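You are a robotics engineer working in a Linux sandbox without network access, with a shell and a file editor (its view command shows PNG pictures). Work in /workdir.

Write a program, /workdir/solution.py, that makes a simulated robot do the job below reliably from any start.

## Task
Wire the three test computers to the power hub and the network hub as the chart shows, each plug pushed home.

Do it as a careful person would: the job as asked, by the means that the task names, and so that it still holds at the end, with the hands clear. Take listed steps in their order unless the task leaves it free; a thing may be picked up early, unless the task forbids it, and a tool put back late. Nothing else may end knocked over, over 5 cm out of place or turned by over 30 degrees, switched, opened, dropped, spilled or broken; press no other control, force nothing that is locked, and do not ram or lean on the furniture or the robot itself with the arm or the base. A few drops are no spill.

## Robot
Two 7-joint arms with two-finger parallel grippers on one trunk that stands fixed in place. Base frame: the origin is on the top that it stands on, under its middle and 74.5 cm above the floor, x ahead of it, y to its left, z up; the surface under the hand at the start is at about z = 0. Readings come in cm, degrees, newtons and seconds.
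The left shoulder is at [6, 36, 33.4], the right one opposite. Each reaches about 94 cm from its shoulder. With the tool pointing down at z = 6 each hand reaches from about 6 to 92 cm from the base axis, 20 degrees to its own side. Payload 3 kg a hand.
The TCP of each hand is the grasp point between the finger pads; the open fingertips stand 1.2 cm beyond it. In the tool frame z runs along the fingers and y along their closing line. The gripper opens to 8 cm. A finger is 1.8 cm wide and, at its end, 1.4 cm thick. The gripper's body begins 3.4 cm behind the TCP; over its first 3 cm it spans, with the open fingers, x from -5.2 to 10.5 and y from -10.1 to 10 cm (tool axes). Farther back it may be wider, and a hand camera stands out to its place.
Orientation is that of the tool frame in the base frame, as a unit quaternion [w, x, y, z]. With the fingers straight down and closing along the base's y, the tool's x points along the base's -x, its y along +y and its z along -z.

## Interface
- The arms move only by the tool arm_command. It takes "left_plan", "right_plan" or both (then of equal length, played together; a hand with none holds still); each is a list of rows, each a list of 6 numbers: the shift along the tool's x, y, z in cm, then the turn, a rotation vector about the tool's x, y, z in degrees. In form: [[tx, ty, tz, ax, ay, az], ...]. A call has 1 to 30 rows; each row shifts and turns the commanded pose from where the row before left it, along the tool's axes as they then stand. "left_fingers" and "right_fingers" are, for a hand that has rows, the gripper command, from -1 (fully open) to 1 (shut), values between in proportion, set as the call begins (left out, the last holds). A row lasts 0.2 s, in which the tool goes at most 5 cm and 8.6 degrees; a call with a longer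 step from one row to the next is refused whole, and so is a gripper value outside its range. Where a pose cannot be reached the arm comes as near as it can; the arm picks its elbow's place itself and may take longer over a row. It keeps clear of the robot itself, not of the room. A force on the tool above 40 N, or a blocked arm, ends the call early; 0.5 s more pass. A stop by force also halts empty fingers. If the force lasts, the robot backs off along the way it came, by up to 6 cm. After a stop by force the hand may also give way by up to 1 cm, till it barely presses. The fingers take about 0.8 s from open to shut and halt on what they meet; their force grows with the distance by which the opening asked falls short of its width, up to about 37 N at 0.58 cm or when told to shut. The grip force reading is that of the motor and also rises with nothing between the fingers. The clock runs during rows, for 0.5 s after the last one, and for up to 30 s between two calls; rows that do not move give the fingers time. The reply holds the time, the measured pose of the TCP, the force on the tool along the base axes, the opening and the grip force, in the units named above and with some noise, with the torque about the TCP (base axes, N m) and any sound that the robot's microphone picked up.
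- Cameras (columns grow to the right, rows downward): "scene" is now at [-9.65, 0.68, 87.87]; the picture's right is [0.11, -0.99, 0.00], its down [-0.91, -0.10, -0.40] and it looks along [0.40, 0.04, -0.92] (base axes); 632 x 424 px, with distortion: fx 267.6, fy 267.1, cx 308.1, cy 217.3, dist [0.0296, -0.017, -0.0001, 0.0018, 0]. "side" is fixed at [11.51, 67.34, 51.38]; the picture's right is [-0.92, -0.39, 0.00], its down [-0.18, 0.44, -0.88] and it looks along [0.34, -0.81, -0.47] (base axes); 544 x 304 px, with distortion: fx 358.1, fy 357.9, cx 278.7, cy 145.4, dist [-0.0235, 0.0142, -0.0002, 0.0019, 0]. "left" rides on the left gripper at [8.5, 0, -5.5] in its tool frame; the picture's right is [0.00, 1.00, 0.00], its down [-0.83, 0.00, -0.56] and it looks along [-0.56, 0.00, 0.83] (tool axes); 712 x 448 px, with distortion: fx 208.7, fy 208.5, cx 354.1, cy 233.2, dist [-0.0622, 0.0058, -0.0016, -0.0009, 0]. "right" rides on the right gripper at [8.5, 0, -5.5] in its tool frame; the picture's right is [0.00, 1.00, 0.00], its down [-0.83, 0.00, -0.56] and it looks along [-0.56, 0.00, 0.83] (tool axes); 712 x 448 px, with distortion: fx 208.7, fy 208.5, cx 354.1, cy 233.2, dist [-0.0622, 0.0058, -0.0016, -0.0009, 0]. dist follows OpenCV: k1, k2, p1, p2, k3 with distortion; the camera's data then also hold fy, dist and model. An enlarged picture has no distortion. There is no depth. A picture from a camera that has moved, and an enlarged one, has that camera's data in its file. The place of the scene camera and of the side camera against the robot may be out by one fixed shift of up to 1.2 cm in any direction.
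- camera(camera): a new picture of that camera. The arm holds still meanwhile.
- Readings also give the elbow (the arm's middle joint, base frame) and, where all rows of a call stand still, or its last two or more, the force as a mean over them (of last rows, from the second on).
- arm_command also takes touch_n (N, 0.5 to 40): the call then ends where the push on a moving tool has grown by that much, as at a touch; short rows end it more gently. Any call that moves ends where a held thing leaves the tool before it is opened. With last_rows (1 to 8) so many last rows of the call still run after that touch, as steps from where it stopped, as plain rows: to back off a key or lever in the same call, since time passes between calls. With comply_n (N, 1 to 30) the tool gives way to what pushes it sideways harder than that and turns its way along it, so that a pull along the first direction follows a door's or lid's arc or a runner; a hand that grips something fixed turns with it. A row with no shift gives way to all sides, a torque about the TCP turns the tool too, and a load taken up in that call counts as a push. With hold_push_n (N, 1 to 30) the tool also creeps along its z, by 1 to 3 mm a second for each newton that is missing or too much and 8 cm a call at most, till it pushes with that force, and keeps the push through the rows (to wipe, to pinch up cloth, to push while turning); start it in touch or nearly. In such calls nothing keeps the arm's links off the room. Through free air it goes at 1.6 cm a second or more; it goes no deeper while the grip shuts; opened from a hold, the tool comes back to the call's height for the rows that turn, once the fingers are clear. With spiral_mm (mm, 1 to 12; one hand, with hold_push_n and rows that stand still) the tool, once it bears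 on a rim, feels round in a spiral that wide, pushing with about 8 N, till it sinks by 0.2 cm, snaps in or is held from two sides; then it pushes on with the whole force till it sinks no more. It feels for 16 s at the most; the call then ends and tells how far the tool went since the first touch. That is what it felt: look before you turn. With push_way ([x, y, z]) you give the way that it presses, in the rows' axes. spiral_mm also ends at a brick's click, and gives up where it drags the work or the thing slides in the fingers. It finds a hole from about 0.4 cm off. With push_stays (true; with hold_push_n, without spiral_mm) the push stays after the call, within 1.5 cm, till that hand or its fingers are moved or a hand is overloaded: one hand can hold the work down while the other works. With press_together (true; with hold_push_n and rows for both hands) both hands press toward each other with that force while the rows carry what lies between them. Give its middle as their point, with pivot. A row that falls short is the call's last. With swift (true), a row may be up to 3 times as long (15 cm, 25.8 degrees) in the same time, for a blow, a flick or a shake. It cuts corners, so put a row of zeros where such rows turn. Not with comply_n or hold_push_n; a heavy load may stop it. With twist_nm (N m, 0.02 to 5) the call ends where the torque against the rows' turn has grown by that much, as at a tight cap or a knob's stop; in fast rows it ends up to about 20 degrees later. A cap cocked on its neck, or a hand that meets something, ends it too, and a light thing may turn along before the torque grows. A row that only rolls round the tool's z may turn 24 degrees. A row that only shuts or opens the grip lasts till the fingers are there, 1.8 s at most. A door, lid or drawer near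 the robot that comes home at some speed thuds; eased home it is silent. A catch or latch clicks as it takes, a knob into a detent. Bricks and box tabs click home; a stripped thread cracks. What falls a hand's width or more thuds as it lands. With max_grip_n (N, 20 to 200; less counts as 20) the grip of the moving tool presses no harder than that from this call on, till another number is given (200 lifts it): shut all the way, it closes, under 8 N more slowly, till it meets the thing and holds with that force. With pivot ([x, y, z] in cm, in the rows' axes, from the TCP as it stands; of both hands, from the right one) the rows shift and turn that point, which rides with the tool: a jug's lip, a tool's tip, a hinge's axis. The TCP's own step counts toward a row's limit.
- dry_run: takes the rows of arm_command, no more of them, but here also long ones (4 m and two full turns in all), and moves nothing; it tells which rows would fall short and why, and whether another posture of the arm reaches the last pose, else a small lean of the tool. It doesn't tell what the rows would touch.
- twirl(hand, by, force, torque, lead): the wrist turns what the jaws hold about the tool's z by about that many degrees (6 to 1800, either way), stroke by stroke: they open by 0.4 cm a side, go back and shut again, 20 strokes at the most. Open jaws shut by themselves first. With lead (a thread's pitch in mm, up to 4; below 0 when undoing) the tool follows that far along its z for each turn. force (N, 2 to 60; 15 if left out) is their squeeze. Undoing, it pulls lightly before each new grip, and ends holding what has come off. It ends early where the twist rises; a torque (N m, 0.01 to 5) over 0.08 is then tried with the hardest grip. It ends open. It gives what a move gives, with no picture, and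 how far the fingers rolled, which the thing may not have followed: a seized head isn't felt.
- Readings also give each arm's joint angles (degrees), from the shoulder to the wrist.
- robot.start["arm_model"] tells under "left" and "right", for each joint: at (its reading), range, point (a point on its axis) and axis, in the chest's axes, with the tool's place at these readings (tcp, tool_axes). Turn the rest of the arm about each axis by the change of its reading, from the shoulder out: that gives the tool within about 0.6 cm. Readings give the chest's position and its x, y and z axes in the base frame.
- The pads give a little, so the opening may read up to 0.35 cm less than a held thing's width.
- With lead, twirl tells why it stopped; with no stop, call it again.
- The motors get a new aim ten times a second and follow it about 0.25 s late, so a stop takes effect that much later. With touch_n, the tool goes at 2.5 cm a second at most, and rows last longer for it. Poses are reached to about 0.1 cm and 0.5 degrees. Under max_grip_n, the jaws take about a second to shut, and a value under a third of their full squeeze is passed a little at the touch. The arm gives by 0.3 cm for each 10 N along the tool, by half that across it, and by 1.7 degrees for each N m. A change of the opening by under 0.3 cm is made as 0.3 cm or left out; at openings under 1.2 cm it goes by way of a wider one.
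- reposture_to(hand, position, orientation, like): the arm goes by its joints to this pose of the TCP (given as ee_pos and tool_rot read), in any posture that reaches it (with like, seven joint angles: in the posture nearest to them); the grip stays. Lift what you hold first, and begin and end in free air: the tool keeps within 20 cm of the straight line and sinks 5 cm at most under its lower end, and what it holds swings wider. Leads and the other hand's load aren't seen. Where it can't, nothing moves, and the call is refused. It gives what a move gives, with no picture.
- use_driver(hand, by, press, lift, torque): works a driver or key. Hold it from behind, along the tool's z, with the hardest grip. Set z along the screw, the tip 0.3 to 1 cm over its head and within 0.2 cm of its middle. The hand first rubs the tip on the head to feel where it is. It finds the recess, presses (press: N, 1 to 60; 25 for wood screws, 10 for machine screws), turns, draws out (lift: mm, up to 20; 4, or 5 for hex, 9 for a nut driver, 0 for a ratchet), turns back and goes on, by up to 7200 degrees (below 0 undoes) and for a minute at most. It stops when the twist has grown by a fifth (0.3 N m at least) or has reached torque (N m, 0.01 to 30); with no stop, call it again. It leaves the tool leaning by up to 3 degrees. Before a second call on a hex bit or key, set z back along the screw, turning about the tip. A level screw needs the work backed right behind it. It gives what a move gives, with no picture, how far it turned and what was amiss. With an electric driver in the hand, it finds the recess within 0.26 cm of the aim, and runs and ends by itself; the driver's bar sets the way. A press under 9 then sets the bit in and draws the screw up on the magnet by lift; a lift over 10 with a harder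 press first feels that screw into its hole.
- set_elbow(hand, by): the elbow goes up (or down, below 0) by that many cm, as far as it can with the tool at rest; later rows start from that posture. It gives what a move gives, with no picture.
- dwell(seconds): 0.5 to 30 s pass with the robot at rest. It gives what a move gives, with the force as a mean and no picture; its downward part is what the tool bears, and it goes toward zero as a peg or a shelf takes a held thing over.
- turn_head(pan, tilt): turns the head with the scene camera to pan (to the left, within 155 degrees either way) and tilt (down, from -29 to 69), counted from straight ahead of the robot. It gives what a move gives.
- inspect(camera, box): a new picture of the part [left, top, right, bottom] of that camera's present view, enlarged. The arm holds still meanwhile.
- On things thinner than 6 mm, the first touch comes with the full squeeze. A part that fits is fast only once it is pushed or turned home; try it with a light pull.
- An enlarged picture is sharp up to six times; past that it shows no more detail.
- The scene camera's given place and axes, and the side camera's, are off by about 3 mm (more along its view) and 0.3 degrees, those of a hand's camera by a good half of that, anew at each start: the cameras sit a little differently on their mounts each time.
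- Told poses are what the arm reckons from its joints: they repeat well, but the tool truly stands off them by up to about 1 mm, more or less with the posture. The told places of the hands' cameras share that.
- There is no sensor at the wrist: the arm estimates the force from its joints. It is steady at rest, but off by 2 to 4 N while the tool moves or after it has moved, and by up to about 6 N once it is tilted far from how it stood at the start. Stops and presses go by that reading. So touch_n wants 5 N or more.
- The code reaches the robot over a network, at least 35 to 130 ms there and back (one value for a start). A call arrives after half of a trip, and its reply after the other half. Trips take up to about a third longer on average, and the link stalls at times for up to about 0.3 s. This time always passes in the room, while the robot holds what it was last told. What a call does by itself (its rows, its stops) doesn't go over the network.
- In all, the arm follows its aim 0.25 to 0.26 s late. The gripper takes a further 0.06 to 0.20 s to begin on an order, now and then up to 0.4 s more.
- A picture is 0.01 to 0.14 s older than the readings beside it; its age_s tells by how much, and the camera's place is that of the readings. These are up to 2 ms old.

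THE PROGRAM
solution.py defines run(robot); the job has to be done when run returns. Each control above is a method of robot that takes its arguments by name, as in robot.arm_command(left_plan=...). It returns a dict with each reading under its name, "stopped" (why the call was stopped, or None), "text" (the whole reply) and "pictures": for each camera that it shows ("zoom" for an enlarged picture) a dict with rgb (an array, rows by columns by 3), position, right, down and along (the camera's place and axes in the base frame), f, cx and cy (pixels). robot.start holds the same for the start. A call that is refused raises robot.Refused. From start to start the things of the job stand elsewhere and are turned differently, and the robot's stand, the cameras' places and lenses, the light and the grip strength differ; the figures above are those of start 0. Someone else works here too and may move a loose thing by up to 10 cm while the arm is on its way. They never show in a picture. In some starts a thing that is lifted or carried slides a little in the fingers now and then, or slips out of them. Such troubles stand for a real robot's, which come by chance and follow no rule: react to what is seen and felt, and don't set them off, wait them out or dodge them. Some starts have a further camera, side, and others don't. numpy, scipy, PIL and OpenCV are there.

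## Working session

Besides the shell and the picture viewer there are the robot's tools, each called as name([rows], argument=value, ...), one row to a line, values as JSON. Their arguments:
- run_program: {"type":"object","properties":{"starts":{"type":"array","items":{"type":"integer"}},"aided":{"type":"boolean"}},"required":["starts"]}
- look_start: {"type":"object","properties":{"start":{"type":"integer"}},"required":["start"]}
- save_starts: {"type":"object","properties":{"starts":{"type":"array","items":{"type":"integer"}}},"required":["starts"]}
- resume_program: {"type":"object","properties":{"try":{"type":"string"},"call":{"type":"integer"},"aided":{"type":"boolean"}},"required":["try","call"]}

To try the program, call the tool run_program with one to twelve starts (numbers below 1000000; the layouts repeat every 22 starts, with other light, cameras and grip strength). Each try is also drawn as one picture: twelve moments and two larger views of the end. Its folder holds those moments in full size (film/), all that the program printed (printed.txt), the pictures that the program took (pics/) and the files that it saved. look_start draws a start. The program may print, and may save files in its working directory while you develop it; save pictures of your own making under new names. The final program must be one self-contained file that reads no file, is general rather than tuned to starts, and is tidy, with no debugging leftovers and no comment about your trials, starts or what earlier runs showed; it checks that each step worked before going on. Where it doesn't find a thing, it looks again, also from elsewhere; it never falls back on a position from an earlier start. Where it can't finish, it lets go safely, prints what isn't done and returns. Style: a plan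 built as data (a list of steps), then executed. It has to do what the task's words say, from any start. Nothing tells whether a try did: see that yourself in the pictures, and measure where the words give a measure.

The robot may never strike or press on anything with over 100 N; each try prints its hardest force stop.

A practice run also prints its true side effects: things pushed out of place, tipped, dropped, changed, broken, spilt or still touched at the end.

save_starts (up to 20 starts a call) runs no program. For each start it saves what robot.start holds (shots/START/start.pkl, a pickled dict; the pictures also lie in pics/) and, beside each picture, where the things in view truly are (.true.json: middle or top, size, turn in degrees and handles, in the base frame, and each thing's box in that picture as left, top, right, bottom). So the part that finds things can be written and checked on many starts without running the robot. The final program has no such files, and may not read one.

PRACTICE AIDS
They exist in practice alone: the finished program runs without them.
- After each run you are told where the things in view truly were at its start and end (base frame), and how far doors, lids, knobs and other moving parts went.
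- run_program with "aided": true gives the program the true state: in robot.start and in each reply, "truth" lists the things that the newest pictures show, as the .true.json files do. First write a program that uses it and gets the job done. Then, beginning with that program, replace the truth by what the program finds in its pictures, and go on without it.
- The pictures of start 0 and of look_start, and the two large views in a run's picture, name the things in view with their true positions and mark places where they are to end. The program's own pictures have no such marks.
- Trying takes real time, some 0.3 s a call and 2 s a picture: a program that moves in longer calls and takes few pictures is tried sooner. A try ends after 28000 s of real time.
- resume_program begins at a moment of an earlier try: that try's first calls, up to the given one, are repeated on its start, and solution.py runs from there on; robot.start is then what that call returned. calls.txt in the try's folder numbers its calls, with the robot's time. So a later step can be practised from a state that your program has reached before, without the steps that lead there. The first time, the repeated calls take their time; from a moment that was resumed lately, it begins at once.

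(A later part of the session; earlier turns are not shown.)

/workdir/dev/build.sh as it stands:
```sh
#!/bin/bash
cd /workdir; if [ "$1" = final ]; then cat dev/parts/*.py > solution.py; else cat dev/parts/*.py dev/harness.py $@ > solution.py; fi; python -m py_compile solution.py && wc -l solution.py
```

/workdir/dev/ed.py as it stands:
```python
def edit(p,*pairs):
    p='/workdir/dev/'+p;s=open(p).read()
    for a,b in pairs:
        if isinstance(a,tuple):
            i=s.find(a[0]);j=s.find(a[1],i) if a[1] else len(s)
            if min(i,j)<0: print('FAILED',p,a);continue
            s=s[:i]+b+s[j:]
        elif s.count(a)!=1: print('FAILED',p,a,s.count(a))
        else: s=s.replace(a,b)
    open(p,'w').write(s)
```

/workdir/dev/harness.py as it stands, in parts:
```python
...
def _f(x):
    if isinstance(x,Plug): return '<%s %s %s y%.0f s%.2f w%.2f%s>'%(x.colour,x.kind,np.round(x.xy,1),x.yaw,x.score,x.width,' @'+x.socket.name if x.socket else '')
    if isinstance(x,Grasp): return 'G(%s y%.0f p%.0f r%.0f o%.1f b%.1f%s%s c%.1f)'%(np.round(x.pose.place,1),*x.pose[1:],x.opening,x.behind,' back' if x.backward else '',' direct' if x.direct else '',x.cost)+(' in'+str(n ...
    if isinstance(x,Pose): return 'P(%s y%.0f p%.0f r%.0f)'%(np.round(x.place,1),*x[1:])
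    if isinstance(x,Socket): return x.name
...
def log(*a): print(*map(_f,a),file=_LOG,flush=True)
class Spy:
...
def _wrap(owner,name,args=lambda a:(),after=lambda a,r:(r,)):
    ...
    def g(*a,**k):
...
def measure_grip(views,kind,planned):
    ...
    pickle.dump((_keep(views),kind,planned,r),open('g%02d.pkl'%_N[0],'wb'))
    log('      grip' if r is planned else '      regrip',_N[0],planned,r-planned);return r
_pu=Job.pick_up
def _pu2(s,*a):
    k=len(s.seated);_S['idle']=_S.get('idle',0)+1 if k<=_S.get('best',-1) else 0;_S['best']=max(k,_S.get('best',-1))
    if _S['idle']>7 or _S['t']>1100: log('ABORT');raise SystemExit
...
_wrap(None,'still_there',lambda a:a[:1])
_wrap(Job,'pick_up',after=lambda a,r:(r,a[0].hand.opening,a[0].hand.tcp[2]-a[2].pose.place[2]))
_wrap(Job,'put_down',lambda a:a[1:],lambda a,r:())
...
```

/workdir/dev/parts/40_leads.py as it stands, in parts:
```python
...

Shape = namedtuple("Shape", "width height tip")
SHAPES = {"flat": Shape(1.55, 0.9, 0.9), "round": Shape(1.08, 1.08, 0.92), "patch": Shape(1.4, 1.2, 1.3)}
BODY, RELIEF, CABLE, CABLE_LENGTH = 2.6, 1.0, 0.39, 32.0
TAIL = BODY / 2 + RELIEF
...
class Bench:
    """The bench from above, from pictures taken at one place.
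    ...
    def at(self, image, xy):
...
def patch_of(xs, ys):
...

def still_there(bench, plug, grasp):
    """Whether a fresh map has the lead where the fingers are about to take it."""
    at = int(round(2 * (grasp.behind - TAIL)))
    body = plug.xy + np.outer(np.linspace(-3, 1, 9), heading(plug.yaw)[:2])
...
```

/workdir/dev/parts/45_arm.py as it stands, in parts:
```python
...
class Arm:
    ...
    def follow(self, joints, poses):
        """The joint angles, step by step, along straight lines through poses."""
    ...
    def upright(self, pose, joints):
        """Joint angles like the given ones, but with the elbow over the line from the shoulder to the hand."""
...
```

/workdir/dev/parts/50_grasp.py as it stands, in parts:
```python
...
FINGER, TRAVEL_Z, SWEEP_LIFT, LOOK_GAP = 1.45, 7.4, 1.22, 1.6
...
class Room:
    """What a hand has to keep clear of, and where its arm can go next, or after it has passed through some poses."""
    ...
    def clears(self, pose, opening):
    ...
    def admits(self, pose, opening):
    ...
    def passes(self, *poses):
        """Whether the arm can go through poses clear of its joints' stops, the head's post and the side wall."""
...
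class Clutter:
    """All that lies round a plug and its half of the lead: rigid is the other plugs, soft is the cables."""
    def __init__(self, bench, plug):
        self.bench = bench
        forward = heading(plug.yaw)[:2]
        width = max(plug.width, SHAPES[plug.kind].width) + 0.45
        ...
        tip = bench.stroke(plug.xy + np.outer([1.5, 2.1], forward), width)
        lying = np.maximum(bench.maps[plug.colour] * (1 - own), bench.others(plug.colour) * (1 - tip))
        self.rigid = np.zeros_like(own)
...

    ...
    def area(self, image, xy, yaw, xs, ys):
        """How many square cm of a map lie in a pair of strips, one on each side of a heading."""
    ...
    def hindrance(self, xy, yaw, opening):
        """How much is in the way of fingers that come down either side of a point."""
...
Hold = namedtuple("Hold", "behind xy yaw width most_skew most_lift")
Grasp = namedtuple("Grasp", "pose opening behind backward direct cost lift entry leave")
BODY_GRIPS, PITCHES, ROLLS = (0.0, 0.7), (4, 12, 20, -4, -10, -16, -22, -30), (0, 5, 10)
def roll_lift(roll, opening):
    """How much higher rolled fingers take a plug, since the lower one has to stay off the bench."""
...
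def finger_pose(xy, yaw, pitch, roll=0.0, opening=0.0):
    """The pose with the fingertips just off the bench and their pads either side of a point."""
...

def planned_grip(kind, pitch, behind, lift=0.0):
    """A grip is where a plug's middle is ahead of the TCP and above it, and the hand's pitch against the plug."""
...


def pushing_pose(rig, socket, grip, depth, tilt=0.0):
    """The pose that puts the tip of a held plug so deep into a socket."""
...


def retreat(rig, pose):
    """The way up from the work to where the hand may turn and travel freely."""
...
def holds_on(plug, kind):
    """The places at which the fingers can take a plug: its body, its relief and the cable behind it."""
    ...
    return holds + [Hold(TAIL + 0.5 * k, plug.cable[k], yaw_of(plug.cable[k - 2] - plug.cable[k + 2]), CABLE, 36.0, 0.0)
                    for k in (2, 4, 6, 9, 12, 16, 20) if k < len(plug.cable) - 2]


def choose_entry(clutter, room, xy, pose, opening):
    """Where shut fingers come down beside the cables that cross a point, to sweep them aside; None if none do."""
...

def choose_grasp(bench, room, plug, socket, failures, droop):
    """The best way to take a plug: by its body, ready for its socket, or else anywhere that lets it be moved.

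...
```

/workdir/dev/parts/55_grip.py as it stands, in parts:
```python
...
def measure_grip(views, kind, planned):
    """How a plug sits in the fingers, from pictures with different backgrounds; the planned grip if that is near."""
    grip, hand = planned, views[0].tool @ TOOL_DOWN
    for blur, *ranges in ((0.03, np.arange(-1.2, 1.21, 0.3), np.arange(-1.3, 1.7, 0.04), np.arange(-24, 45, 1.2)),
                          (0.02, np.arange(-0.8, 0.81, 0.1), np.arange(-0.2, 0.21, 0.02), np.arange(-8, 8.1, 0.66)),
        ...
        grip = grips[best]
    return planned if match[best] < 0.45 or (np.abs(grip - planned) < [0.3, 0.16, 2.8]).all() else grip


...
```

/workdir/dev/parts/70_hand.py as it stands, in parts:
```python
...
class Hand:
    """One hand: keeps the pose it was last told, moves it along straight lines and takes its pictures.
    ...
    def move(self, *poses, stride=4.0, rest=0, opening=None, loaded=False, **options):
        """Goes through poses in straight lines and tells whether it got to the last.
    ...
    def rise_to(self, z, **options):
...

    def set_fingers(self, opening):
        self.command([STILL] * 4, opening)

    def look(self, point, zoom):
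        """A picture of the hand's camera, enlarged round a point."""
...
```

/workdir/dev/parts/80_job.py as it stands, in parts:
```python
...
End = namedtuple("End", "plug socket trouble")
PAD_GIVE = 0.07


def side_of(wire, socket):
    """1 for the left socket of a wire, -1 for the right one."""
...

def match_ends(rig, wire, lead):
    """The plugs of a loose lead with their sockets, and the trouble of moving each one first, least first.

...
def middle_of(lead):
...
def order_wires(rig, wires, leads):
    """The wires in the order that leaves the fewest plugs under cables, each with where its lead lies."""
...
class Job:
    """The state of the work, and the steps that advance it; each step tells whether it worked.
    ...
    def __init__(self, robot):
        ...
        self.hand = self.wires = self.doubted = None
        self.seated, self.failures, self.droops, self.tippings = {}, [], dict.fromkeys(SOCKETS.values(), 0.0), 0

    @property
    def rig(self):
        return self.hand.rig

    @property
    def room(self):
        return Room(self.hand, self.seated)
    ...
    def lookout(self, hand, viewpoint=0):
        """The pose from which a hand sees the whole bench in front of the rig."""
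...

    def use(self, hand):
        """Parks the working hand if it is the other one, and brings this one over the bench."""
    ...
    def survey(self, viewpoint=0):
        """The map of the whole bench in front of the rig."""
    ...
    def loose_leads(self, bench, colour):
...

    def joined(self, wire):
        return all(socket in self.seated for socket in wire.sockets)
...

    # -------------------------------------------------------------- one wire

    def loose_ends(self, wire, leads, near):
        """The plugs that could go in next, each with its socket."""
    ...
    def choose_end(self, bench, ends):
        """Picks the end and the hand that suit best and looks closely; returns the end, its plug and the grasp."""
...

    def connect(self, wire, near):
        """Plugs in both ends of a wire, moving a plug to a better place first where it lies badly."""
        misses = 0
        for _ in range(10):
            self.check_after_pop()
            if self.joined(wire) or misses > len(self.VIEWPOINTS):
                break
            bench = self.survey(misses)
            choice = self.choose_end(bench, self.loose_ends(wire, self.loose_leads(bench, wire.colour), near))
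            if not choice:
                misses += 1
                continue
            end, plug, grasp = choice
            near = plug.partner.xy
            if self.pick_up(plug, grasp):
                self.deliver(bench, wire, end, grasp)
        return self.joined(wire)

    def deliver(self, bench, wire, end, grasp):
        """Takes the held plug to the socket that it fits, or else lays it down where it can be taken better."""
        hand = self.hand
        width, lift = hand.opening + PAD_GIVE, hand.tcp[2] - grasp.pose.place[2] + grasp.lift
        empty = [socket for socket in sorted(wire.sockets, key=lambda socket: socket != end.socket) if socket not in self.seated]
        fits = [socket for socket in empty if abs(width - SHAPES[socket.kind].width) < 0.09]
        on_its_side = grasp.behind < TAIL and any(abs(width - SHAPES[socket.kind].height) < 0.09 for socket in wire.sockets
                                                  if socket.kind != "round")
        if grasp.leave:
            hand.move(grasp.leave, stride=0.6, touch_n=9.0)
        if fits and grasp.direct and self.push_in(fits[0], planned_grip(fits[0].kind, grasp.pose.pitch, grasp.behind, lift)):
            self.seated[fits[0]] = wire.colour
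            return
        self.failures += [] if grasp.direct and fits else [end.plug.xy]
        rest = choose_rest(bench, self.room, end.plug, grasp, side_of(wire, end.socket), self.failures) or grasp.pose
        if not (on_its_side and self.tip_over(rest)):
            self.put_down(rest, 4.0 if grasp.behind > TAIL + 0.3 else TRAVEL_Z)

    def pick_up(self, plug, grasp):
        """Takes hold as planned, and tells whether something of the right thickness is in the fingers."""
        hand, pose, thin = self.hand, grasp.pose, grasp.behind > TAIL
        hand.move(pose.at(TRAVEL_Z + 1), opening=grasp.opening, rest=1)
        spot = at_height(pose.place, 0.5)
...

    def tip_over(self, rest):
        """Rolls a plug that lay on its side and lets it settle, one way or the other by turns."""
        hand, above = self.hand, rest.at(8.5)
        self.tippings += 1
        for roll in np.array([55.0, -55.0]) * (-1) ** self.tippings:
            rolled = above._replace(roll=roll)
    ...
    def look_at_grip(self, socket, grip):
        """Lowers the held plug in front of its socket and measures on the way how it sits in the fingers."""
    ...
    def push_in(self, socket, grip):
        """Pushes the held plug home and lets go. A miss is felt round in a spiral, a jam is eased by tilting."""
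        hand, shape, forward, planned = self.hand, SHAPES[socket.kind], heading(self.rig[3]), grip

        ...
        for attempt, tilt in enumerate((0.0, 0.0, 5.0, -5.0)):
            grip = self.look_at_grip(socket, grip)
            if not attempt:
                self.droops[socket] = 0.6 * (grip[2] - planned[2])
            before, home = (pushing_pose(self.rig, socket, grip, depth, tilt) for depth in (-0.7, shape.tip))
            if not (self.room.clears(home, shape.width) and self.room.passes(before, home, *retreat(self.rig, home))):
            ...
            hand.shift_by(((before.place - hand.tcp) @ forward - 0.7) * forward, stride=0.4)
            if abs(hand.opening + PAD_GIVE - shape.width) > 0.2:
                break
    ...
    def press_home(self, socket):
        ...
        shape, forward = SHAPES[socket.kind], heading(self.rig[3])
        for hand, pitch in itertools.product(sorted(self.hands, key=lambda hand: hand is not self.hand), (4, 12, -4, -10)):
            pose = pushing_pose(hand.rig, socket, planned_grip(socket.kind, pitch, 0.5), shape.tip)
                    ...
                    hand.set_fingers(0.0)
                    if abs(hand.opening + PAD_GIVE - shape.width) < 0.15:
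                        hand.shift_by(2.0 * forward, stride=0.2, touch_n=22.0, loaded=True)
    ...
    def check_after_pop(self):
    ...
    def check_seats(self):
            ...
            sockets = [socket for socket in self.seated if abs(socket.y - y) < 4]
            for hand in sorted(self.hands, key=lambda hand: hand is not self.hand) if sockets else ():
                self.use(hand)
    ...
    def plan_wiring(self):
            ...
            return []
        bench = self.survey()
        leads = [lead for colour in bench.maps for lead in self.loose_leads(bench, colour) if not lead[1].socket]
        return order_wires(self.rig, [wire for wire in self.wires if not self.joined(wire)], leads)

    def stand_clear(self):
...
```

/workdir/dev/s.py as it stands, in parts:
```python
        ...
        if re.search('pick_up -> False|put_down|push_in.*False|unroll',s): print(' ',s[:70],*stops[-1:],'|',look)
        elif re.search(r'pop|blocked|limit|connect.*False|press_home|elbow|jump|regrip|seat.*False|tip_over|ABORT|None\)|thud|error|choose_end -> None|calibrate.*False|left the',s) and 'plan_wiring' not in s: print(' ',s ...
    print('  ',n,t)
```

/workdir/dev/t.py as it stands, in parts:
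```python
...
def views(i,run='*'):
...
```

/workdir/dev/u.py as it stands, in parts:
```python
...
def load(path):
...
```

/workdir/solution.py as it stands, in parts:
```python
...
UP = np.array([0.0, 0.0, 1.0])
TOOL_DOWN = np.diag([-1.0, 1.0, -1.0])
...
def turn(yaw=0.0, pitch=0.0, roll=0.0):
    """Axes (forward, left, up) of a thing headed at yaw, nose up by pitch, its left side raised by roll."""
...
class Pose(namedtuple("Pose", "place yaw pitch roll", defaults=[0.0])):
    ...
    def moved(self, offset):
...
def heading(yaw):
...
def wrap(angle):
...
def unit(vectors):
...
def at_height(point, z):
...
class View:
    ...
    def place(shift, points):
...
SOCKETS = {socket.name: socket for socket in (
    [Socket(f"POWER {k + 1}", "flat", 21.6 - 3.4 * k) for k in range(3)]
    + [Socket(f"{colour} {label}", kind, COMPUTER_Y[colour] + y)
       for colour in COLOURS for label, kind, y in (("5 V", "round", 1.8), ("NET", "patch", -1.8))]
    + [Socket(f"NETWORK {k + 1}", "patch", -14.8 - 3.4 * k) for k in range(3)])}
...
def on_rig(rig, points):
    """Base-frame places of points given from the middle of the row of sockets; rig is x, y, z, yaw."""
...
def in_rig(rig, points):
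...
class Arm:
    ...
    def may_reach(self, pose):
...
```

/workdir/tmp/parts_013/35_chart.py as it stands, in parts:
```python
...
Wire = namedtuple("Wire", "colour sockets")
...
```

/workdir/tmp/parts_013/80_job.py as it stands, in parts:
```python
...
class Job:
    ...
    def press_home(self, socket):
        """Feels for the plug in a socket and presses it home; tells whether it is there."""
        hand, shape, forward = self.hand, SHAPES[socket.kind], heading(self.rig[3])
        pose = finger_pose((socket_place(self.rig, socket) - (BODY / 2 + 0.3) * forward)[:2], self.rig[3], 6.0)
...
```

View /workdir/tmp/a.png

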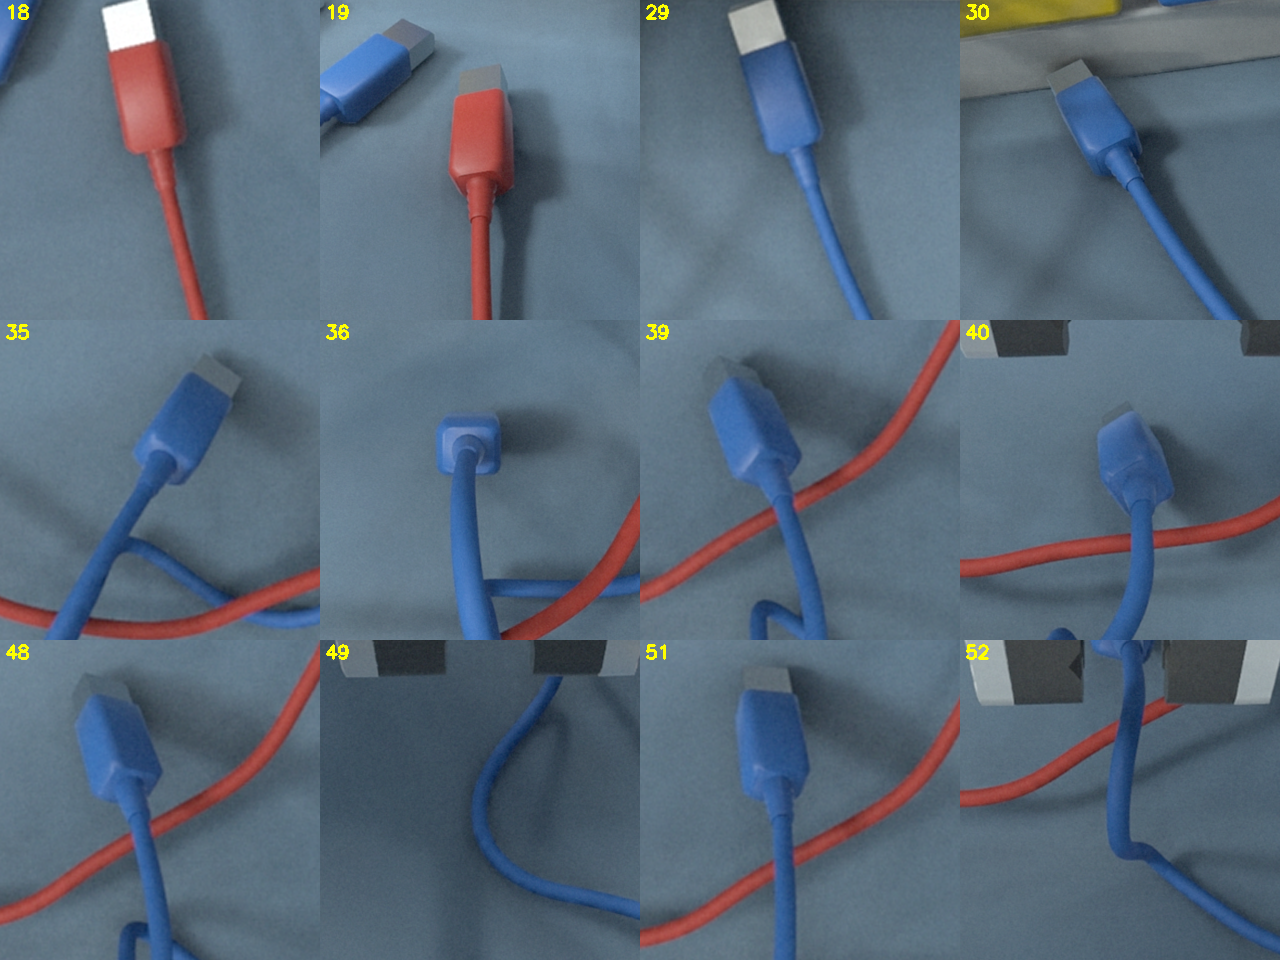

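```bash
cd /workdir; cp -r dev/parts tmp/parts_018; cat > tmp/e.py <<'E'
import sys;sys.path.insert(0,'/workdir/dev')
from ed import edit
edit('parts/50_grasp.py',
("for k in (2, 4, 6, 9, 12, 16, 20) if k","for k in (2, 4, 6, 9, 12, 16, 20, 24, 28) if k"),
('Grasp = namedtuple("Grasp", "pose opening behind backward direct cost lift entry leave")',
 'Grasp = namedtuple("Grasp", "cost hold yaw pitch roll opening backward direct entry leave", defaults=[False, None, None])'),
(("def planned_grip","def pushing_pose"),'''def grasp_pose(grasp):
    return finger_pose(grasp.hold.xy, grasp.yaw, grasp.pitch, grasp.roll, grasp.opening)


def planned_grip(kind, pitch, behind, lift=0.0):
    """A grip is where a plug's middle is ahead of the TCP and above it, and the hand's pitch against the plug."""
    ahead, _, above = [behind, 0.0, SHAPES[kind].height / 2 - lift] - finger_pose(np.zeros(2), 0.0, pitch).place
    return np.array([ahead, above, pitch])


'''),
(("def choose_grasp",None),'''def ways_to_take(clutter, room, holds, failures):
    """All grasps on some holds, each with the trouble that it promises in itself."""
    for hold in holds:
        thin = hold.behind > TAIL
        trouble = 2.5 * sum(np.linalg.norm(hold.xy - failure) < 0.9 for failure in failures)
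        trouble += 8 * thin * (1 - clutter.bench.at(clutter.own, hold.xy + patch_of(*[[-0.1, 0, 0.1]] * 2)).max())
        for skew, half_turns in itertools.product(np.linspace(-1, 1, 7) * hold.most_skew, (-2, -1, 0, 1, 2)):
            yaw, backward = hold.yaw + skew + 180 * half_turns, half_turns % 2 == 1
            pitches = [pitch for pitch in PITCHES if room.arm.may_reach(finger_pose(hold.xy, yaw, pitch))]
            for play in (0.85, 0.55) if pitches else ():
                opening = hold.width / np.cos(np.radians(skew)) + 1.8 * abs(np.tan(np.radians(skew))) + play
                cost = (trouble + (skew / 24) ** 2 + 2 * (0.85 - play) + backward
                        + (1 + 2 * thin) * clutter.hindrance(hold.xy, yaw, opening))
                for pitch, roll in itertools.product(pitches, ROLLS):
                    if roll_lift(roll, opening) <= hold.most_lift:
                        yield Grasp(float(cost + 3 * roll_lift(roll, opening)), hold, yaw, pitch,
                                    -roll * np.sign(wrap(yaw - room.rig[3])), opening, backward)


def first_workable(clutter, room, grasps, leave_from, onward):
    """The cheapest grasp that hand and arm can carry out, with how it is entered and left.

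    leave_from(pose, opening) gives the low pose to go to first, if any; onward(grasp) lists the poses after the lift.
    """
    barred = set()
    for grasp in sorted(grasps, key=lambda grasp: grasp.cost):
        pose, sort = grasp_pose(grasp), (grasp.hold.behind // 3, grasp.yaw // 15, grasp.pitch, grasp.direct)
        if sort not in barred and room.clears(pose, grasp.opening):
            entry, leave = choose_entry(clutter, room, grasp.hold.xy, pose, grasp.opening), leave_from(pose, grasp.opening)
            path = [pose.at(TRAVEL_Z + 1), entry or pose, pose, leave or pose, (leave or pose).at(TRAVEL_Z), *onward(grasp)]
            if room.clears(leave or pose, grasp.opening) and room.passes(*path, *retreat(room.rig, path[-1])):
                return grasp._replace(entry=entry, leave=leave)
            barred.add(sort)
    return None


def choose_grasp(bench, room, plug, socket, failures, droop):
    """The best way to take a plug: by its body, ready for its socket, or else anywhere that lets it be moved.

    droop is how far its nose is expected to point down.
    """
    clutter, shape, grasps = Clutter(bench, plug), SHAPES[socket.kind], []
    grips = {(behind, pitch): planned_grip(socket.kind, pitch + droop, behind)
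             for behind, pitch in itertools.product(BODY_GRIPS, PITCHES)}
    ready = {key for key, grip in grips.items() if room.admits(pushing_pose(room.rig, socket, grip, shape.tip), shape.width)}
    for grasp in ways_to_take(clutter, room, [hold for hold in holds_on(plug, socket.kind) if hold.behind < 11], failures):
        behind = grasp.hold.behind
        direct = (behind, grasp.pitch) in ready and not grasp.backward
        cost = grasp.cost + 0.02 * abs(grasp.pitch + droop - 4) + (0.6 * behind if direct else 3.5 + 0.25 * behind)
        grasps.append(grasp._replace(cost=cost, direct=direct))

    def onward(grasp):
        if not grasp.direct:
            return []
        before, home = (pushing_pose(room.rig, socket, grips[grasp.hold.behind, grasp.pitch], depth)
                        for depth in (-LOOK_GAP, 1.5))
        return [before.at(TRAVEL_Z), before, home]

    return first_workable(clutter, room, grasps, functools.partial(choose_leave, clutter, room, plug), onward)


def choose_draw(bench, room, plug, shift, failures):
    """The best way to take a lead near its fold, from the side of one plug, and draw it along the bench."""
    clutter = Clutter(bench, plug)
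    holds = [hold for hold in holds_on(plug, plug.kind) if hold.behind > 8]
    grasps = [grasp._replace(cost=grasp.cost + 0.02 * abs(grasp.pitch - 4) + 0.08 * abs(grasp.hold.behind - 14))
              for grasp in ways_to_take(clutter, room, holds, failures)]
    return first_workable(clutter, room, grasps, lambda pose, _: pose.moved(shift + 0.3 * UP), lambda _: [])


def choose_rest(bench, room, plug, grasp, side, pitches, failures):
    """The pose at which to let go so that a plug lies free, turned toward the rig, on that side of its other end.

    The stiff cable should be drawn out on the way, since it rises in an arch when it is pushed together.
    """
    rig, clutter, held, behind = bench.rig, Clutter(bench, plug), room.pose, grasp.hold.behind
    facing = held.yaw + 180 * grasp.backward
    root = held.place[:2] - 11 * heading(facing)[:2]
    spots = patch_of(np.arange(-20.0, -9.9, 1.0), np.arange(-30.0, 29.1, 1.0))
    xy = rig[:2] + spots @ turn(rig[3])[:2, :2].T
    gap, options = side * (spots[:, 1] - in_rig(rig, at_height(plug.partner.xy, 0.0))[1]), []
    for outward in (0.0, 20.0, 40.0, side * wrap(facing - rig[3])):
        yaw = rig[3] + side * outward
        holds = xy - behind * heading(yaw)[:2]
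        span = np.linalg.norm(holds - plug.partner.tail, axis=1)
        costs = (2.5 * clutter.area(clutter.rigid, xy, yaw, (-2.5, 3.5), (0.0, 3.6))
                 + 0.6 * clutter.area(clutter.soft, xy, yaw, (-2.0, 3.0), (0.0, 2.8))
                 + clutter.area(clutter.rigid + 0.3 * clutter.soft, xy, yaw, (-2.0 - max(behind, 3), -2.0), (0.0, 2.2))
                 + 0.12 * np.linalg.norm(holds - held.place[:2], axis=1) + 0.12 * np.abs(spots[:, 0] + 10)
                 + 0.35 * np.maximum(11 - np.linalg.norm(holds - root, axis=1), 0)
                 + 0.02 * np.abs(outward - np.clip(2.5 * (gap - 4), 0, 35)) + 0.03 * max(abs(outward) - 45, 0)
                 + 0.5 * np.maximum(4 - gap, 0) + 0.06 * np.maximum(16 - span, 0) + 2 * np.maximum(span + behind - 26, 0)
                 + sum(3.0 * (np.linalg.norm(xy - place, axis=1) < 2.5) for place in failures))
        options += [(cost + 0.5 * rank, hold, held.yaw + wrap(yaw - facing), pitch)
                    for cost, hold in zip(costs, holds) for rank, pitch in enumerate(pitches)]
    rests = (finger_pose(*option[1:]) for option in sorted(options, key=lambda option: option[0]))
    rests = itertools.islice((rest for rest in rests if room.admits(rest, 2.5)), 150)
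    return next((rest for rest in rests if room.passes(rest.at(4.0), rest, *retreat(rig, rest))), None)
'''),
("        self.bench = bench\n","        self.bench, self.own = bench, bench.maps[plug.colour]\n"),
("lying = np.maximum(bench.maps[plug.colour] * (1 - own),","lying = np.maximum(self.own * (1 - own),"),
)
edit('parts/40_leads.py',
('Shape = namedtuple("Shape", "width height tip")','Shape = namedtuple("Shape", "width height tip widest")'),
('SHAPES = {"flat": Shape(1.55, 0.9, 0.9), "round": Shape(1.08, 1.08, 0.92), "patch": Shape(1.4, 1.2, 1.3)}',
 'SHAPES = {"flat": Shape(1.55, 0.9, 0.9, 1.64), "round": Shape(1.08, 1.08, 0.92, 1.38), "patch": Shape(1.4, 1.2, 1.3, 1.48)}'),
("def still_there(bench, plug, grasp):","def still_there(bench, plug, behind):"),
("2 * (grasp.behind - TAIL)","2 * (behind - TAIL)"),
)
edit('parts/55_grip.py',
('''from pictures with different backgrounds; the planned grip if that is near."""
    grip, hand = planned, views[0].tool @ TOOL_DOWN
''','''from pictures with different backgrounds, or None; the planned grip if that is near."""
    grip, hand, pitches = planned, views[0].tool @ TOOL_DOWN, np.arange(max(planned[2] - 24, -42), 49, 1.2) - planned[2]
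'''),
("np.arange(-1.3, 1.7, 0.04), np.arange(-24, 45, 1.2)),","np.arange(-1.3, 1.7, 0.04), pitches),"),
("    return planned if match[best] < 0.45 or (np.abs(grip - planned) < [0.3, 0.16, 2.8]).all() else grip",
 "    if match[best] < 0.45:\n        return None\n    return planned if (np.abs(grip - planned) < [0.3, 0.16, 2.8]).all() else grip"),
)
edit('parts/70_hand.py',
("    def set_fingers(self, opening):","""    @property
    def gripped(self):
        \"\"\"The width of what the shut fingers hold, which is a little more than their opening since the pads give.\"\"\"
        return self.opening + 0.07

    def set_fingers(self, opening):"""))
edit('parts/80_job.py',
("PAD_GIVE = 0.07\n",""),
("def match_ends(rig","""def depth_of(rig, plug):
    \"\"\"How far in front of the sockets a plug lies.\"\"\"
    return -in_rig(rig, at_height(plug.xy, 0.0))[0]


def match_ends(rig"""),
("""        self.seated, self.failures, self.droops, self.tippings = {}, [], dict.fromkeys(SOCKETS.values(), 0.0), 0
""","""        self.seated, self.failures, self.draws_left = {}, [], 9
        self.droops, self.tippings = dict.fromkeys(SOCKETS.values(), 0.0), dict.fromkeys(SOCKETS.values(), 0)
"""),
("""    def joined(self, wire):""","""    def free_leads(self, bench):
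        return [lead for colour in bench.maps for lead in self.loose_leads(bench, colour) if not lead[1].socket]

    def joined(self, wire):"""),
("""    # -------------------------------------------------------------- one wire
""","""    # -------------------------------------------------------------- making room

    def draw_back(self, bench, leads):
        \"\"\"Draws back one of some free leads whose plugs lie too near the rig; tells whether it set about one.\"\"\"
        for lead in leads if self.draws_left else ():
            depth = min(depth_of(self.rig, plug) for plug in lead)
            shift = (9.0 - depth) * unit(at_height(on_rig(self.rig, [-90.0, 0.0, 0.0])[:2] - middle_of(lead), 0.0))
            for hand in self.hands_in_turn() if depth < 6.8 else ():
                room = Room(hand, self.seated, [self.lookout(hand)])
                options = [(choose_draw(bench, room, plug, shift, self.failures), plug) for plug in lead]
                grasp, plug = min(options, key=lambda option: option[0].cost if option[0] else np.inf)
                if grasp and grasp.cost < 6:
                    self.use(hand)
                    self.draws_left -= 1
                    if self.pick_up(plug, grasp):
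                        hand.move(grasp.leave, stride=1.0, touch_n=9.0)
                        self.release()
                    return True
        return False

    def clear_rail(self):
        while True:
            bench = self.survey()
            if not self.draw_back(bench, self.free_leads(bench)):
                return True

    # -------------------------------------------------------------- one wire
"""),
("""    def use(self, hand):""","""    def hands_in_turn(self):
        return sorted(self.hands, key=lambda hand: hand is not self.hand)

    def use(self, hand):"""),
(("    def connect(self","    def tip_over"),'''    def connect(self, wire, near):
        """Plugs in both ends of a wire, moving a plug to a better place first where it lies badly."""
        misses = 0
        for _ in range(12):
            self.check_after_pop()
            if self.joined(wire) or misses > len(self.VIEWPOINTS):
                break
            bench = self.survey(misses)
            ends = self.loose_ends(wire, self.loose_leads(bench, wire.colour), near)
            if len(ends) == 2 and self.draw_back(bench, [[end.plug for end in ends]]):
                continue
            choice = self.choose_end(bench, ends)
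            if not choice:
                misses += 1
                continue
            end, plug, grasp = choice
            near = plug.partner.xy
            if self.pick_up(plug, grasp):
                self.deliver(bench, wire, end, self.square_up(end.socket, grasp))
        return self.joined(wire)

    def deliver(self, bench, wire, end, grasp):
        """Takes the held plug to the socket that it fits, or else lays it down where it can be taken better."""
        hand, behind, side = self.hand, grasp.hold.behind, side_of(wire, end.socket)
        lift = hand.tcp[2] - grasp_pose(grasp).place[2] + roll_lift(grasp.roll, grasp.opening)
        empty = [socket for socket in sorted(wire.sockets, key=lambda socket: socket != end.socket) if socket not in self.seated]
        socket = next((socket for socket in empty if self.holds_plug_for(socket)), None)
        on_its_side = not socket and any(abs(hand.gripped - SHAPES[other.kind].height) < 0.09 for other in wire.sockets)
        droop = 0.0
        if grasp.leave:
            hand.move(grasp.leave, stride=0.6, touch_n=9.0)
        if socket and grasp.direct:
            grip = planned_grip(socket.kind, grasp.pitch, behind, lift)
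            if len(empty) == 2:
                self.open_fold(end.plug.partner, pushing_pose(self.rig, socket, grip, -LOOK_GAP), side_of(wire, socket))
            if self.push_in(socket, grip):
                self.seated[socket] = wire.colour
                return
            droop = self.droops[socket]
        else:
            self.failures.append(end.plug.xy)
        pitches = [grasp.pitch + (-1) ** grasp.backward * share * (droop + 10) for share in (1.0, 0.6, 0.3, 0.0)]
        rest = choose_rest(bench, self.room, end.plug, grasp, side, pitches[3 * (behind > TAIL):], self.failures)
        self.tippings[end.socket] += on_its_side
        if not (rest and on_its_side and self.tippings[end.socket] > 1 and self.tip_over(rest, self.tippings[end.socket])):
            self.put_down(rest or grasp_pose(grasp), 4.0 if behind > TAIL + 0.3 else TRAVEL_Z)

    def holds_plug_for(self, socket):
        return SHAPES[socket.kind].width - 0.09 < self.hand.gripped < SHAPES[socket.kind].widest

    def pick_up(self, plug, grasp):
        """Takes hold as planned, and tells whether something of about the right thickness is in the fingers."""
        hand, pose, thin = self.hand, grasp_pose(grasp), grasp.hold.behind > TAIL
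        hand.move(pose.at(TRAVEL_Z + 1), opening=grasp.opening, rest=1)
        spot = at_height(pose.place, 0.5)
        if self.doubted is None or np.linalg.norm(plug.xy - self.doubted) > 0.5:
            if not still_there(Bench([hand.look(spot, 3.0)], self.rig, spot, (6.0, 6.0), 0.05), plug, grasp.hold.behind):
                self.doubted = plug.xy
                return False
        if grasp.entry:
            hand.move(grasp.entry.at(TRAVEL_Z), opening=0.0, rest=3)
            if hand.move(grasp.entry, stride=0.5, touch_n=9.0):
                hand.move(pose.moved(SWEEP_LIFT * UP), stride=0.4, touch_n=9.0)
            hand.set_fingers(grasp.opening)
        else:
            hand.move(pose.moved(3.8 * UP), stride=1.0)
        if not hand.stopped:
            hand.move(pose, stride=0.3, touch_n=9.0)
        if np.linalg.norm(hand.tcp - pose.place) < 0.45:
            hand.set_fingers(0.0)
            if 0.19 < hand.gripped < (0.8 if thin else 1.75):
                return True
            hand.set_fingers(grasp.opening)
        self.failures.append(pose.place[:2])
        hand.rise_to(TRAVEL_Z, stride=1.0)
        return False

    def square_up(self, socket, grasp):
        """Takes a plug that the fingers have caught by its edges anew with the hand rolled; returns the grasp."""
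        hand, widest = self.hand, SHAPES[socket.kind].widest
        for roll in (0.0, 13.0, -13.0) if socket.kind != "round" else ():
            rolled = grasp._replace(roll=roll, opening=widest + 0.5)
            if hand.gripped > widest and self.room.clears(grasp_pose(rolled), rolled.opening):
                hand.move(hand.aim.moved(0.3 * UP), opening=rolled.opening, rest=2)
                hand.move(grasp_pose(rolled), stride=0.3, touch_n=9.0)
                hand.set_fingers(0.0)
                grasp = rolled
        return grasp

    def open_fold(self, partner, pose, side):
        """Leads the first plug well aside of the other before it goes on to a pose, so as not to push that one along."""
        here, there, other = (in_rig(self.rig, at_height(place, 0.0)) for place in (self.hand.tcp, pose.place, partner.xy))
        aside = pose._replace(place=at_height(on_rig(self.rig, [here[0], other[1] + 12 * side, 0.0]), TRAVEL_Z))
        if ((there[1] - other[1]) * side < 8 and here[0] < -8 and self.room.clears(aside, 2.0)
                and self.room.passes(aside, pose.at(TRAVEL_Z), pose)):
            self.carry(aside)

    def carry(self, pose, z=TRAVEL_Z):
        """Takes what the hand holds over the other cables to above a pose; tells whether it still holds it."""
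        hand, width = self.hand, self.hand.opening
        hand.rise_to(z, stride=1.5)
        hand.move(pose.at(hand.aim.place[2]), stride=1.5, rest=1)
        return hand.opening > max(0.6 * width, 0.1)

    def put_down(self, pose, z):
        """Lays down what the hand holds: along the bench where the way is short, else by way of a height."""
        hand = self.hand
        if np.linalg.norm(pose.place - hand.aim.place) < 7.0:
            hand.move(hand.aim.at(max(hand.aim.place[2], pose.place[2] + 0.6)), stride=0.5)
            hand.move(pose.moved(0.6 * UP), stride=0.8, touch_n=9.0)
        elif not self.carry(pose, z):
            return self.release()
        hand.move(pose._replace(place=at_height(hand.aim.place, pose.place[2] + 0.1)), stride=0.5, touch_n=9.0)
        self.release()

    def release(self):
        self.hand.set_fingers(self.hand.opening + 1.2)
        self.hand.rise_to(TRAVEL_Z, stride=2.0)

'''),
("    def tip_over(self, rest):","    def tip_over(self, rest, count):"),
("        self.tippings += 1\n        for roll in np.array([55.0, -55.0]) * (-1) ** self.tippings:","        for roll in np.array([55.0, -55.0]) * (-1) ** count:"),
("""            grip = self.look_at_grip(socket, grip)
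            if not attempt:
                self.droops[socket] = 0.6 * (grip[2] - planned[2])
""","""            seen = self.look_at_grip(socket, grip)
            if not attempt:
                self.droops[socket] = 30.0 * (self.droops[socket] < 15) if seen is None else 0.7 * (seen[2] - grip[2])
            grip = grip if seen is None else seen
"""),
("hand, shape, forward, planned = self.hand, SHAPES[socket.kind], heading(self.rig[3]), grip","hand, shape, forward = self.hand, SHAPES[socket.kind], heading(self.rig[3])"),
("            if abs(hand.opening + PAD_GIVE - shape.width) > 0.2:","            if not shape.width - 0.2 < hand.gripped < shape.widest + 0.1:"),
("if abs(hand.opening + PAD_GIVE - shape.width) < 0.15:","if self.holds_plug_for(socket):"),
("itertools.product(sorted(self.hands, key=lambda hand: hand is not self.hand), (4,","itertools.product(self.hands_in_turn(), (4,"),
("for hand in sorted(self.hands, key=lambda hand: hand is not self.hand) if sockets","for hand in self.hands_in_turn() if sockets"),
("""        bench = self.survey()
        leads = [lead for colour in bench.maps for lead in self.loose_leads(bench, colour) if not lead[1].socket]
        return order_wires(self.rig, [wire for wire in self.wires if not self.joined(wire)], leads)
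""","""        while True:
            bench = self.survey()
            leads = self.free_leads(bench)
            if not self.draw_back(bench, leads):
                return order_wires(self.rig, [wire for wire in self.wires if not self.joined(wire)], leads)
"""),
(("    def clear_rail","    # -------------------------------------------------------------- one wire"),""),
)
edit('harness.py',
(("    if isinstance(x,Grasp)","    if isinstance(x,Pose)"),"""    if isinstance(x,Grasp): p=grasp_pose(x);return 'G(%s y%.0f p%.0f r%.0f o%.1f b%.1f%s%s c%.1f)'%(np.round(p.place,1),*p[1:],x.opening,x.hold.behind,' back' if x.backward else '',' direct' if x.direct else '',x.cost)+(' in'+str(np.round((x.entry.place-p.place)[:2],1)) if x.entry else '')+(' leave' if x.leave else '')
"""),
("    log('      grip' if r is planned else '      regrip',_N[0],planned,r-planned);return r","    log('      grip' if r is planned else '      regrip',_N[0],planned,None if r is None else r-planned);return r"),
("_wrap(Job,'pick_up',after=lambda a,r:(r,a[0].hand.opening,a[0].hand.tcp[2]-a[2].pose.place[2]))",
"""_sf=Hand.set_fingers
def _sf2(s,o):
    _sf(s,o)
    if o==0: _S['w']=_S.get('w',[])+[s.gripped]
Hand.set_fingers=_sf2
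_wrap(Job,'pick_up',after=lambda a,r:(r,_S.pop('w',[]),a[0].hand.tcp[2]-grasp_pose(a[2]).place[2]))
_sq=Job.square_up
def _sq2(s,*a):
    r=_sq(s,*a)
    if 'w' in _S: log('      squared',_S.pop('w'),r.roll)
    return r
Job.square_up=_sq2
_wrap(None,'choose_draw',lambda a:(a[0],'L' if a[1].arm.side>0 else 'R',a[2],a[3]))
_wrap(Job,'open_fold',after=lambda a,r:(a[0].hand.tcp,))"""),
("    k=len(s.seated);_S['idle']","    k=len(s.seated)+9-s.draws_left;_S['idle']"),
)
E
python tmp/e.py; sed -i 's/regrip|seat/regrip|squared|seat/' dev/s.py; dev/build.sh; cat dev/h3.py | head -40; python -m pyflakes solution.py 2>&1 | head
```

```text
1850 solution.py
from h2 import *
D=held('016');ims=[]
init={'patch':[2.6,.585,.41,.03, 1.35,.69,.58,.28, -1.0,.7,.6,.3],'flat':[2.2,.6,.225,.03, 1.4,.76,.45,.25, -1.05,.775,.45,.3],'round':[2.3,.26,.26,.26, 1.35,.53,.54,.27, -1.05,.54,.54,.27]}
for kind in SECTIONS:
    E=[(d,v,{b:edge_strengths(v,b) for b in (0.04,0.025,0.015)}) for i,d in enumerate(D) if d['kind']==kind and i not in (34,37,22) and d['pitch']>-20 for v in d['views']]
    p=np.array(init[kind]);p0=p.copy()
    def setp(p): SECTIONS[kind]=tuple(Section(*p[k:k+3],min(p[k+3],p[k+2],p[k+1])) for k in (0,4,8))
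    for blur in (0.04,0.04,0.025,0.025,0.015,0.015):
        setp(p);G=[]
        for e in E:
            g0=nominal(e[0]);B=block(np.arange(-.3,.31,.03),np.arange(-.2,.21,.02),np.arange(-3,3.1,0.75))
            s=grip_match(e[1],e[2][blur],kind,g0+B).mean(1)-0.015*((B/[.1,.07,1.2])**2).sum(1);G.append(g0+B[s.argmax()])
        for k in (0,2,4,5,6,7,8,9,10,11):
            best=[]
            for dl in np.linspace(-1,1,7)*blur*2:
                q=p.copy();q[k]+=dl;setp(q)
                best.append((np.mean([grip_match(e[1],e[2][blur],kind,g[None]).mean() for e,g in zip(E,G)])-0.3*((q-p0)**2).sum(),dl))
            p[k]+=max(best)[1]
        R=np.array(G)-[nominal(e[0]) for e in E]
    print(kind,np.round(p,2).tolist(),'%.2f'%max(best)[0],np.round(R.mean(0),2),np.round(R.std(0),2));setp(p)
    for e,g in list(zip(E,G))[::2][:6]:
        im=bgr(e[1]).copy();draw(e[1],kind,g,im,(0,255,0));ims.append(cv2.rotate(im,cv2.ROTATE_180)[20:420,356-110:356+110].copy())
mont(ims,'/workdir/tmp/a.png',6)
python3.13: No module named pyflakes
```

```bash
cd /workdir; cat > dev/f.py <<'E'
import sys,re,time;sys.path.insert(0,'/workdir/dev')
from b import *
class FR:
    def __init__(s,i): s.start=pickle.load(open(f'/workdir/shots/{i%22}/start.pkl','rb'))
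def job_for(run,rig,seated=()):
    j=Job(FR(int(run.split('start')[1])));j.seated={SOCKETS[n]:c for n,c in seated}
    S=SOCKETS;j.wires=[Wire(c,(S[a],S[b])) for c,a,b in (('black','POWER 1','red 5 V'),('black','POWER 2','yellow 5 V'),('black','POWER 3','blue 5 V'),('red','red NET','NETWORK 1'),('yellow','yellow NET','NETWORK 2'),('blue','blue NET','NETWORK 3'))]
    for h in j.hands:
        h.rig=rig;p=j.lookout(h);q=h.arm.follow(h.joints,[h.aim,p,p,p])[-1]
        q=np.array(h.arm.upright(p,q));q=h.arm.follow(q,[p]*8)[-1];h.joints=q;h.aim=p
    j.hand=j.hands[1];return j
def G(x):
    if not x: return None
    p=grasp_pose(x);return 'G(%s y%.0f p%.0f r%.0f o%.1f b%.1f%s%s c%.1f)'%(np.round(p.place,1),*p[1:],x.opening,x.hold.behind,' back' if x.backward else '',' direct' if x.direct else '',x.cost)+(' in' if x.entry else '')+(' leave' if x.leave else '')
E
cat > tmp/t1.py <<'E'
import sys;sys.path.insert(0,'/workdir/dev')
from f import *
run='018_start28';b=bench(run,1);j=job_for(run,b.rig)
for lead in j.free_leads(b):
    for h in j.hands:
        t=time.time();print(lead[0].colour,h.name,[G(choose_draw(b,Room(h,{}),p,np.array([-4,0,0.]),[])) for p in lead],round(time.time()-t,1))
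for n,col,sock,seated in ((14,'red','red NET',[('POWER 2','black'),('yellow 5 V','black'),('NETWORK 1','red')]),(28,'blue','blue NET',[('POWER 2','black'),('yellow 5 V','black'),('NETWORK 1','red'),('red NET','red'),('NETWORK 3','blue')])):
    b=bench(run,n);j=job_for(run,b.rig,seated);p=j.loose_leads(b,col)[0][0];h=j.hand
    t=time.time();g=choose_grasp(b,j.room,p,SOCKETS[sock],[p.xy],0);print(G(g),time.time()-t)
    h.joints=h.arm.follow(h.joints,[h.aim,grasp_pose(g)])[-1];h.aim=grasp_pose(g)
    t=time.time();print(p.partner.xy,choose_rest(b,j.room,p,g,1,[g.pitch],[]),time.time()-t)
E
python tmp/t1.py
```

```text
red right ['G([ 28.7 -16.4   1.6] y-15 p-30 r-0 o1.6 b8.3 c1.4) leave', None] 3.5
red left ['G([ 22.7 -13.5   1.4] y-19 p4 r-0 o1.2 b14.3 c0.0) leave', 'G([ 20.7 -17.7   1.4] y-34 p4 r-0 o1.2 b14.3 c0.0) leave'] 0.5
yellow right [None, None] 0.8
yellow left ['G([ 24.  -36.7   1.4] y26 p4 r0 o1.2 b12.3 c0.1) leave', 'G([ 28.4 -40.1   1.6] y37 p-22 r0 o1.6 b10.3 c1.1) leave'] 0.4
blue right ['G([26.9 -4.2  1.4] y-6 p4 r-0 o1.2 b14.3 c0.3) leave', 'G([27.  -9.4  1.4] y-26 p-4 r-0 o1.2 b12.3 c0.3) leave'] 0.5
blue left ['G([26.9 -4.2  1.4] y-6 p4 r-0 o1.2 b14.3 c0.3) leave', 'G([26.9 -9.3  1.4] y-26 p4 r-0 o1.2 b12.3 c0.1) leave'] 0.4
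black right ['G([20.9 -2.6  1.4] y39 p4 r0 o1.2 b16.3 c0.4) leave', 'G([22.3 -6.8  1.4] y-14 p-4 r-0 o1.2 b14.3 c0.4) in leave'] 0.5
black left ['G([24.8 -1.9  1.4] y1 p4 r0 o1.2 b12.3 c0.5) leave', 'G([22.1 -6.7  1.4] y-14 p4 r-0 o1.2 b14.3 c0.2) in leave'] 0.5
black right ['G([21.5 11.2  1.4] y-2 p4 r-0 o1.2 b14.3 c0.1) leave', 'G([20.5  6.6  1.4] y-30 p-4 r-0 o1.2 b14.3 c0.2) leave'] 0.4
black left ['G([22.1 11.2  1.6] y-2 p-30 r-0 o1.2 b14.3 c0.8) leave', 'G([20.5  6.6  1.4] y-30 p-4 r-0 o1.2 b14.3 c0.2) leave'] 0.7
black right ['G([25.2 14.   1.4] y6 p4 r0 o1.2 b12.3 c0.1) leave', 'G([22.8 18.7  1.4] y13 p4 r0 o1.2 b14.3 c0.0) leave'] 0.4
black left ['G([27.5 14.2  1.5] y3 p-16 r0 o1.2 b10.3 c0.7) leave', 'G([29.4 19.1  1.6] y-12 p-30 r-0 o1.6 b8.3 c1.4) leave'] 1.5
G([ 38.4 -18.6   1.5] y-8 p12 r-0 o1.5 b2.5 c4.3) 1.087256908416748
[ 45.054 -22.961] Pose(place=array([ 32.592, -18.942,   1.475]), yaw=np.float64(0.10151519596016101), pitch=12, roll=0.0) 0.35286641120910645
G([ 40.  -10.2   1.5] y9 p20 r0 o1.9 b2.5 c4.6) 1.0397541522979736
[ 45.057 -30.356] Pose(place=array([ 30.461, -25.946,   1.545]), yaw=np.float64(0.10151519596015923), pitch=20, roll=0.0) 0.3230407238006592
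```

```bash
cd /workdir; cat > tmp/e.py <<'E'
import sys;sys.path.insert(0,'/workdir/dev')
from ed import edit
edit('parts/50_grasp.py',
("    root = held.place[:2] - 11 * heading(facing)[:2]\n",""),
("""        span = np.linalg.norm(holds - plug.partner.tail, axis=1)
""","""        span, shift = np.linalg.norm(holds - plug.partner.tail, axis=1), holds - held.place[:2]
        pushed = (10 * (heading(yaw) - heading(facing))[:2] - shift) @ heading(facing)[:2]
"""),
("""                 + 0.12 * np.linalg.norm(holds - held.place[:2], axis=1) + 0.12 * np.abs(spots[:, 0] + 10)
                 + 0.35 * np.maximum(11 - np.linalg.norm(holds - root, axis=1), 0)
""","""                 + 0.15 * np.linalg.norm(shift, axis=1) + 0.35 * np.maximum(pushed, 0) + 0.12 * np.abs(spots[:, 0] + 10)
"""),
("0.06 * np.maximum(16 - span, 0)","0.1 * np.maximum(16 - span, 0)"))
E
python tmp/e.py; python tmp/t1.py | tail -4; dev/build.sh
```

```text
G([ 38.4 -18.6   1.5] y-8 p12 r-0 o1.5 b2.5 c4.3) 1.119185209274292
[ 45.054 -22.961] Pose(place=array([ 33.261, -19.774,   1.475]), yaw=np.float64(40.10151519596016), pitch=12, roll=0.0) 0.29143810272216797
G([ 40.  -10.2   1.5] y9 p20 r0 o1.9 b2.5 c4.6) 1.0518884658813477
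[ 45.057 -30.356] Pose(place=array([ 32.624, -15.967,   1.545]), yaw=np.float64(20.10151519596016), pitch=20, roll=0.0) 0.41030430793762207
1849 solution.py
```

run_program(starts=[50])

```text
start 50: the program ran to its end; ended at 1131 s after 635 calls; force stops 3, the hardest at 40 N; side effects: none; picture: runs/019_start50/film.png
truly, at the start (base frame, cm): power lead middle [27.8, 16.9, 0.3]; flat power plug middle [37.5, 19.8, 0.5], turned -86.0 degrees; round power plug middle [37.8, 15.2, 0.6], turned -86.0 degrees; power lead middle [25.6, 8.1, 0.3]; flat power plug middle [35.7, 8.5, 0.5], turned -101.0 degrees; round power plug middle [34.9, 4.0, 0.6], turned -101.0 degrees; power lead middle [27.0, -4.1, 0.4]; flat power plug middle [37.0, -0.7, 0.5], turned -80.0 degrees; round power plug middle [36.6, -5.5, 0.6], turned -83.0 degrees; red patch lead middle [25.8, -17.7, 0.3]; red patch plug middle [35.8, -20.4, 0.6], turned -118.0 degrees; red patch plug middle [33.7, -24.4, 0.6], turned -118.0 degrees; yellow patch lead middle [27.6, -38.2, 0.3]; yellow patch plug middle [36.0, -32.2, 0.6], turned -67.0 degrees; yellow patch plug middle [37.7, -36.4, 0.6], turned -67.0 degrees; blue patch lead middle [30.4, -8.1, 0.3]
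truly, at the end (base frame, cm): power lead middle [34.9, 8.5, 2.2]; flat power plug middle [44.1, 14.6, 4.1], turned -90.0 degrees; round power plug middle [44.2, 2.8, 4.2], turned -90.0 degrees; power lead middle [36.2, -2.7, 2.5]; flat power plug middle [44.1, 7.8, 4.2], turned -90.0 degrees; round power plug middle [44.2, -13.2, 4.2], turned -90.0 degrees; power lead middle [32.6, 10.6, 2.2]; flat power plug middle [43.9, 11.2, 4.1], turned -90.0 degrees; round power plug middle [36.4, -0.3, 0.6], turned -136.0 degrees; red patch lead middle [35.7, -17.9, 1.9]; red patch plug middle [38.3, -2.7, 0.6], turned -42.0 degrees; red patch plug middle [44.2, -21.9, 4.1], turned -86.0 degrees; yellow patch lead middle [35.2, -17.0, 2.9]; yellow patch plug middle [44.4, -8.8, 4.2], turned -90.0 degrees; yellow patch plug middle [44.4, -25.2, 4.2], turned -90.0 degrees; blue patch lead middle [35.0, -21.9, 2.4]
aborted
```

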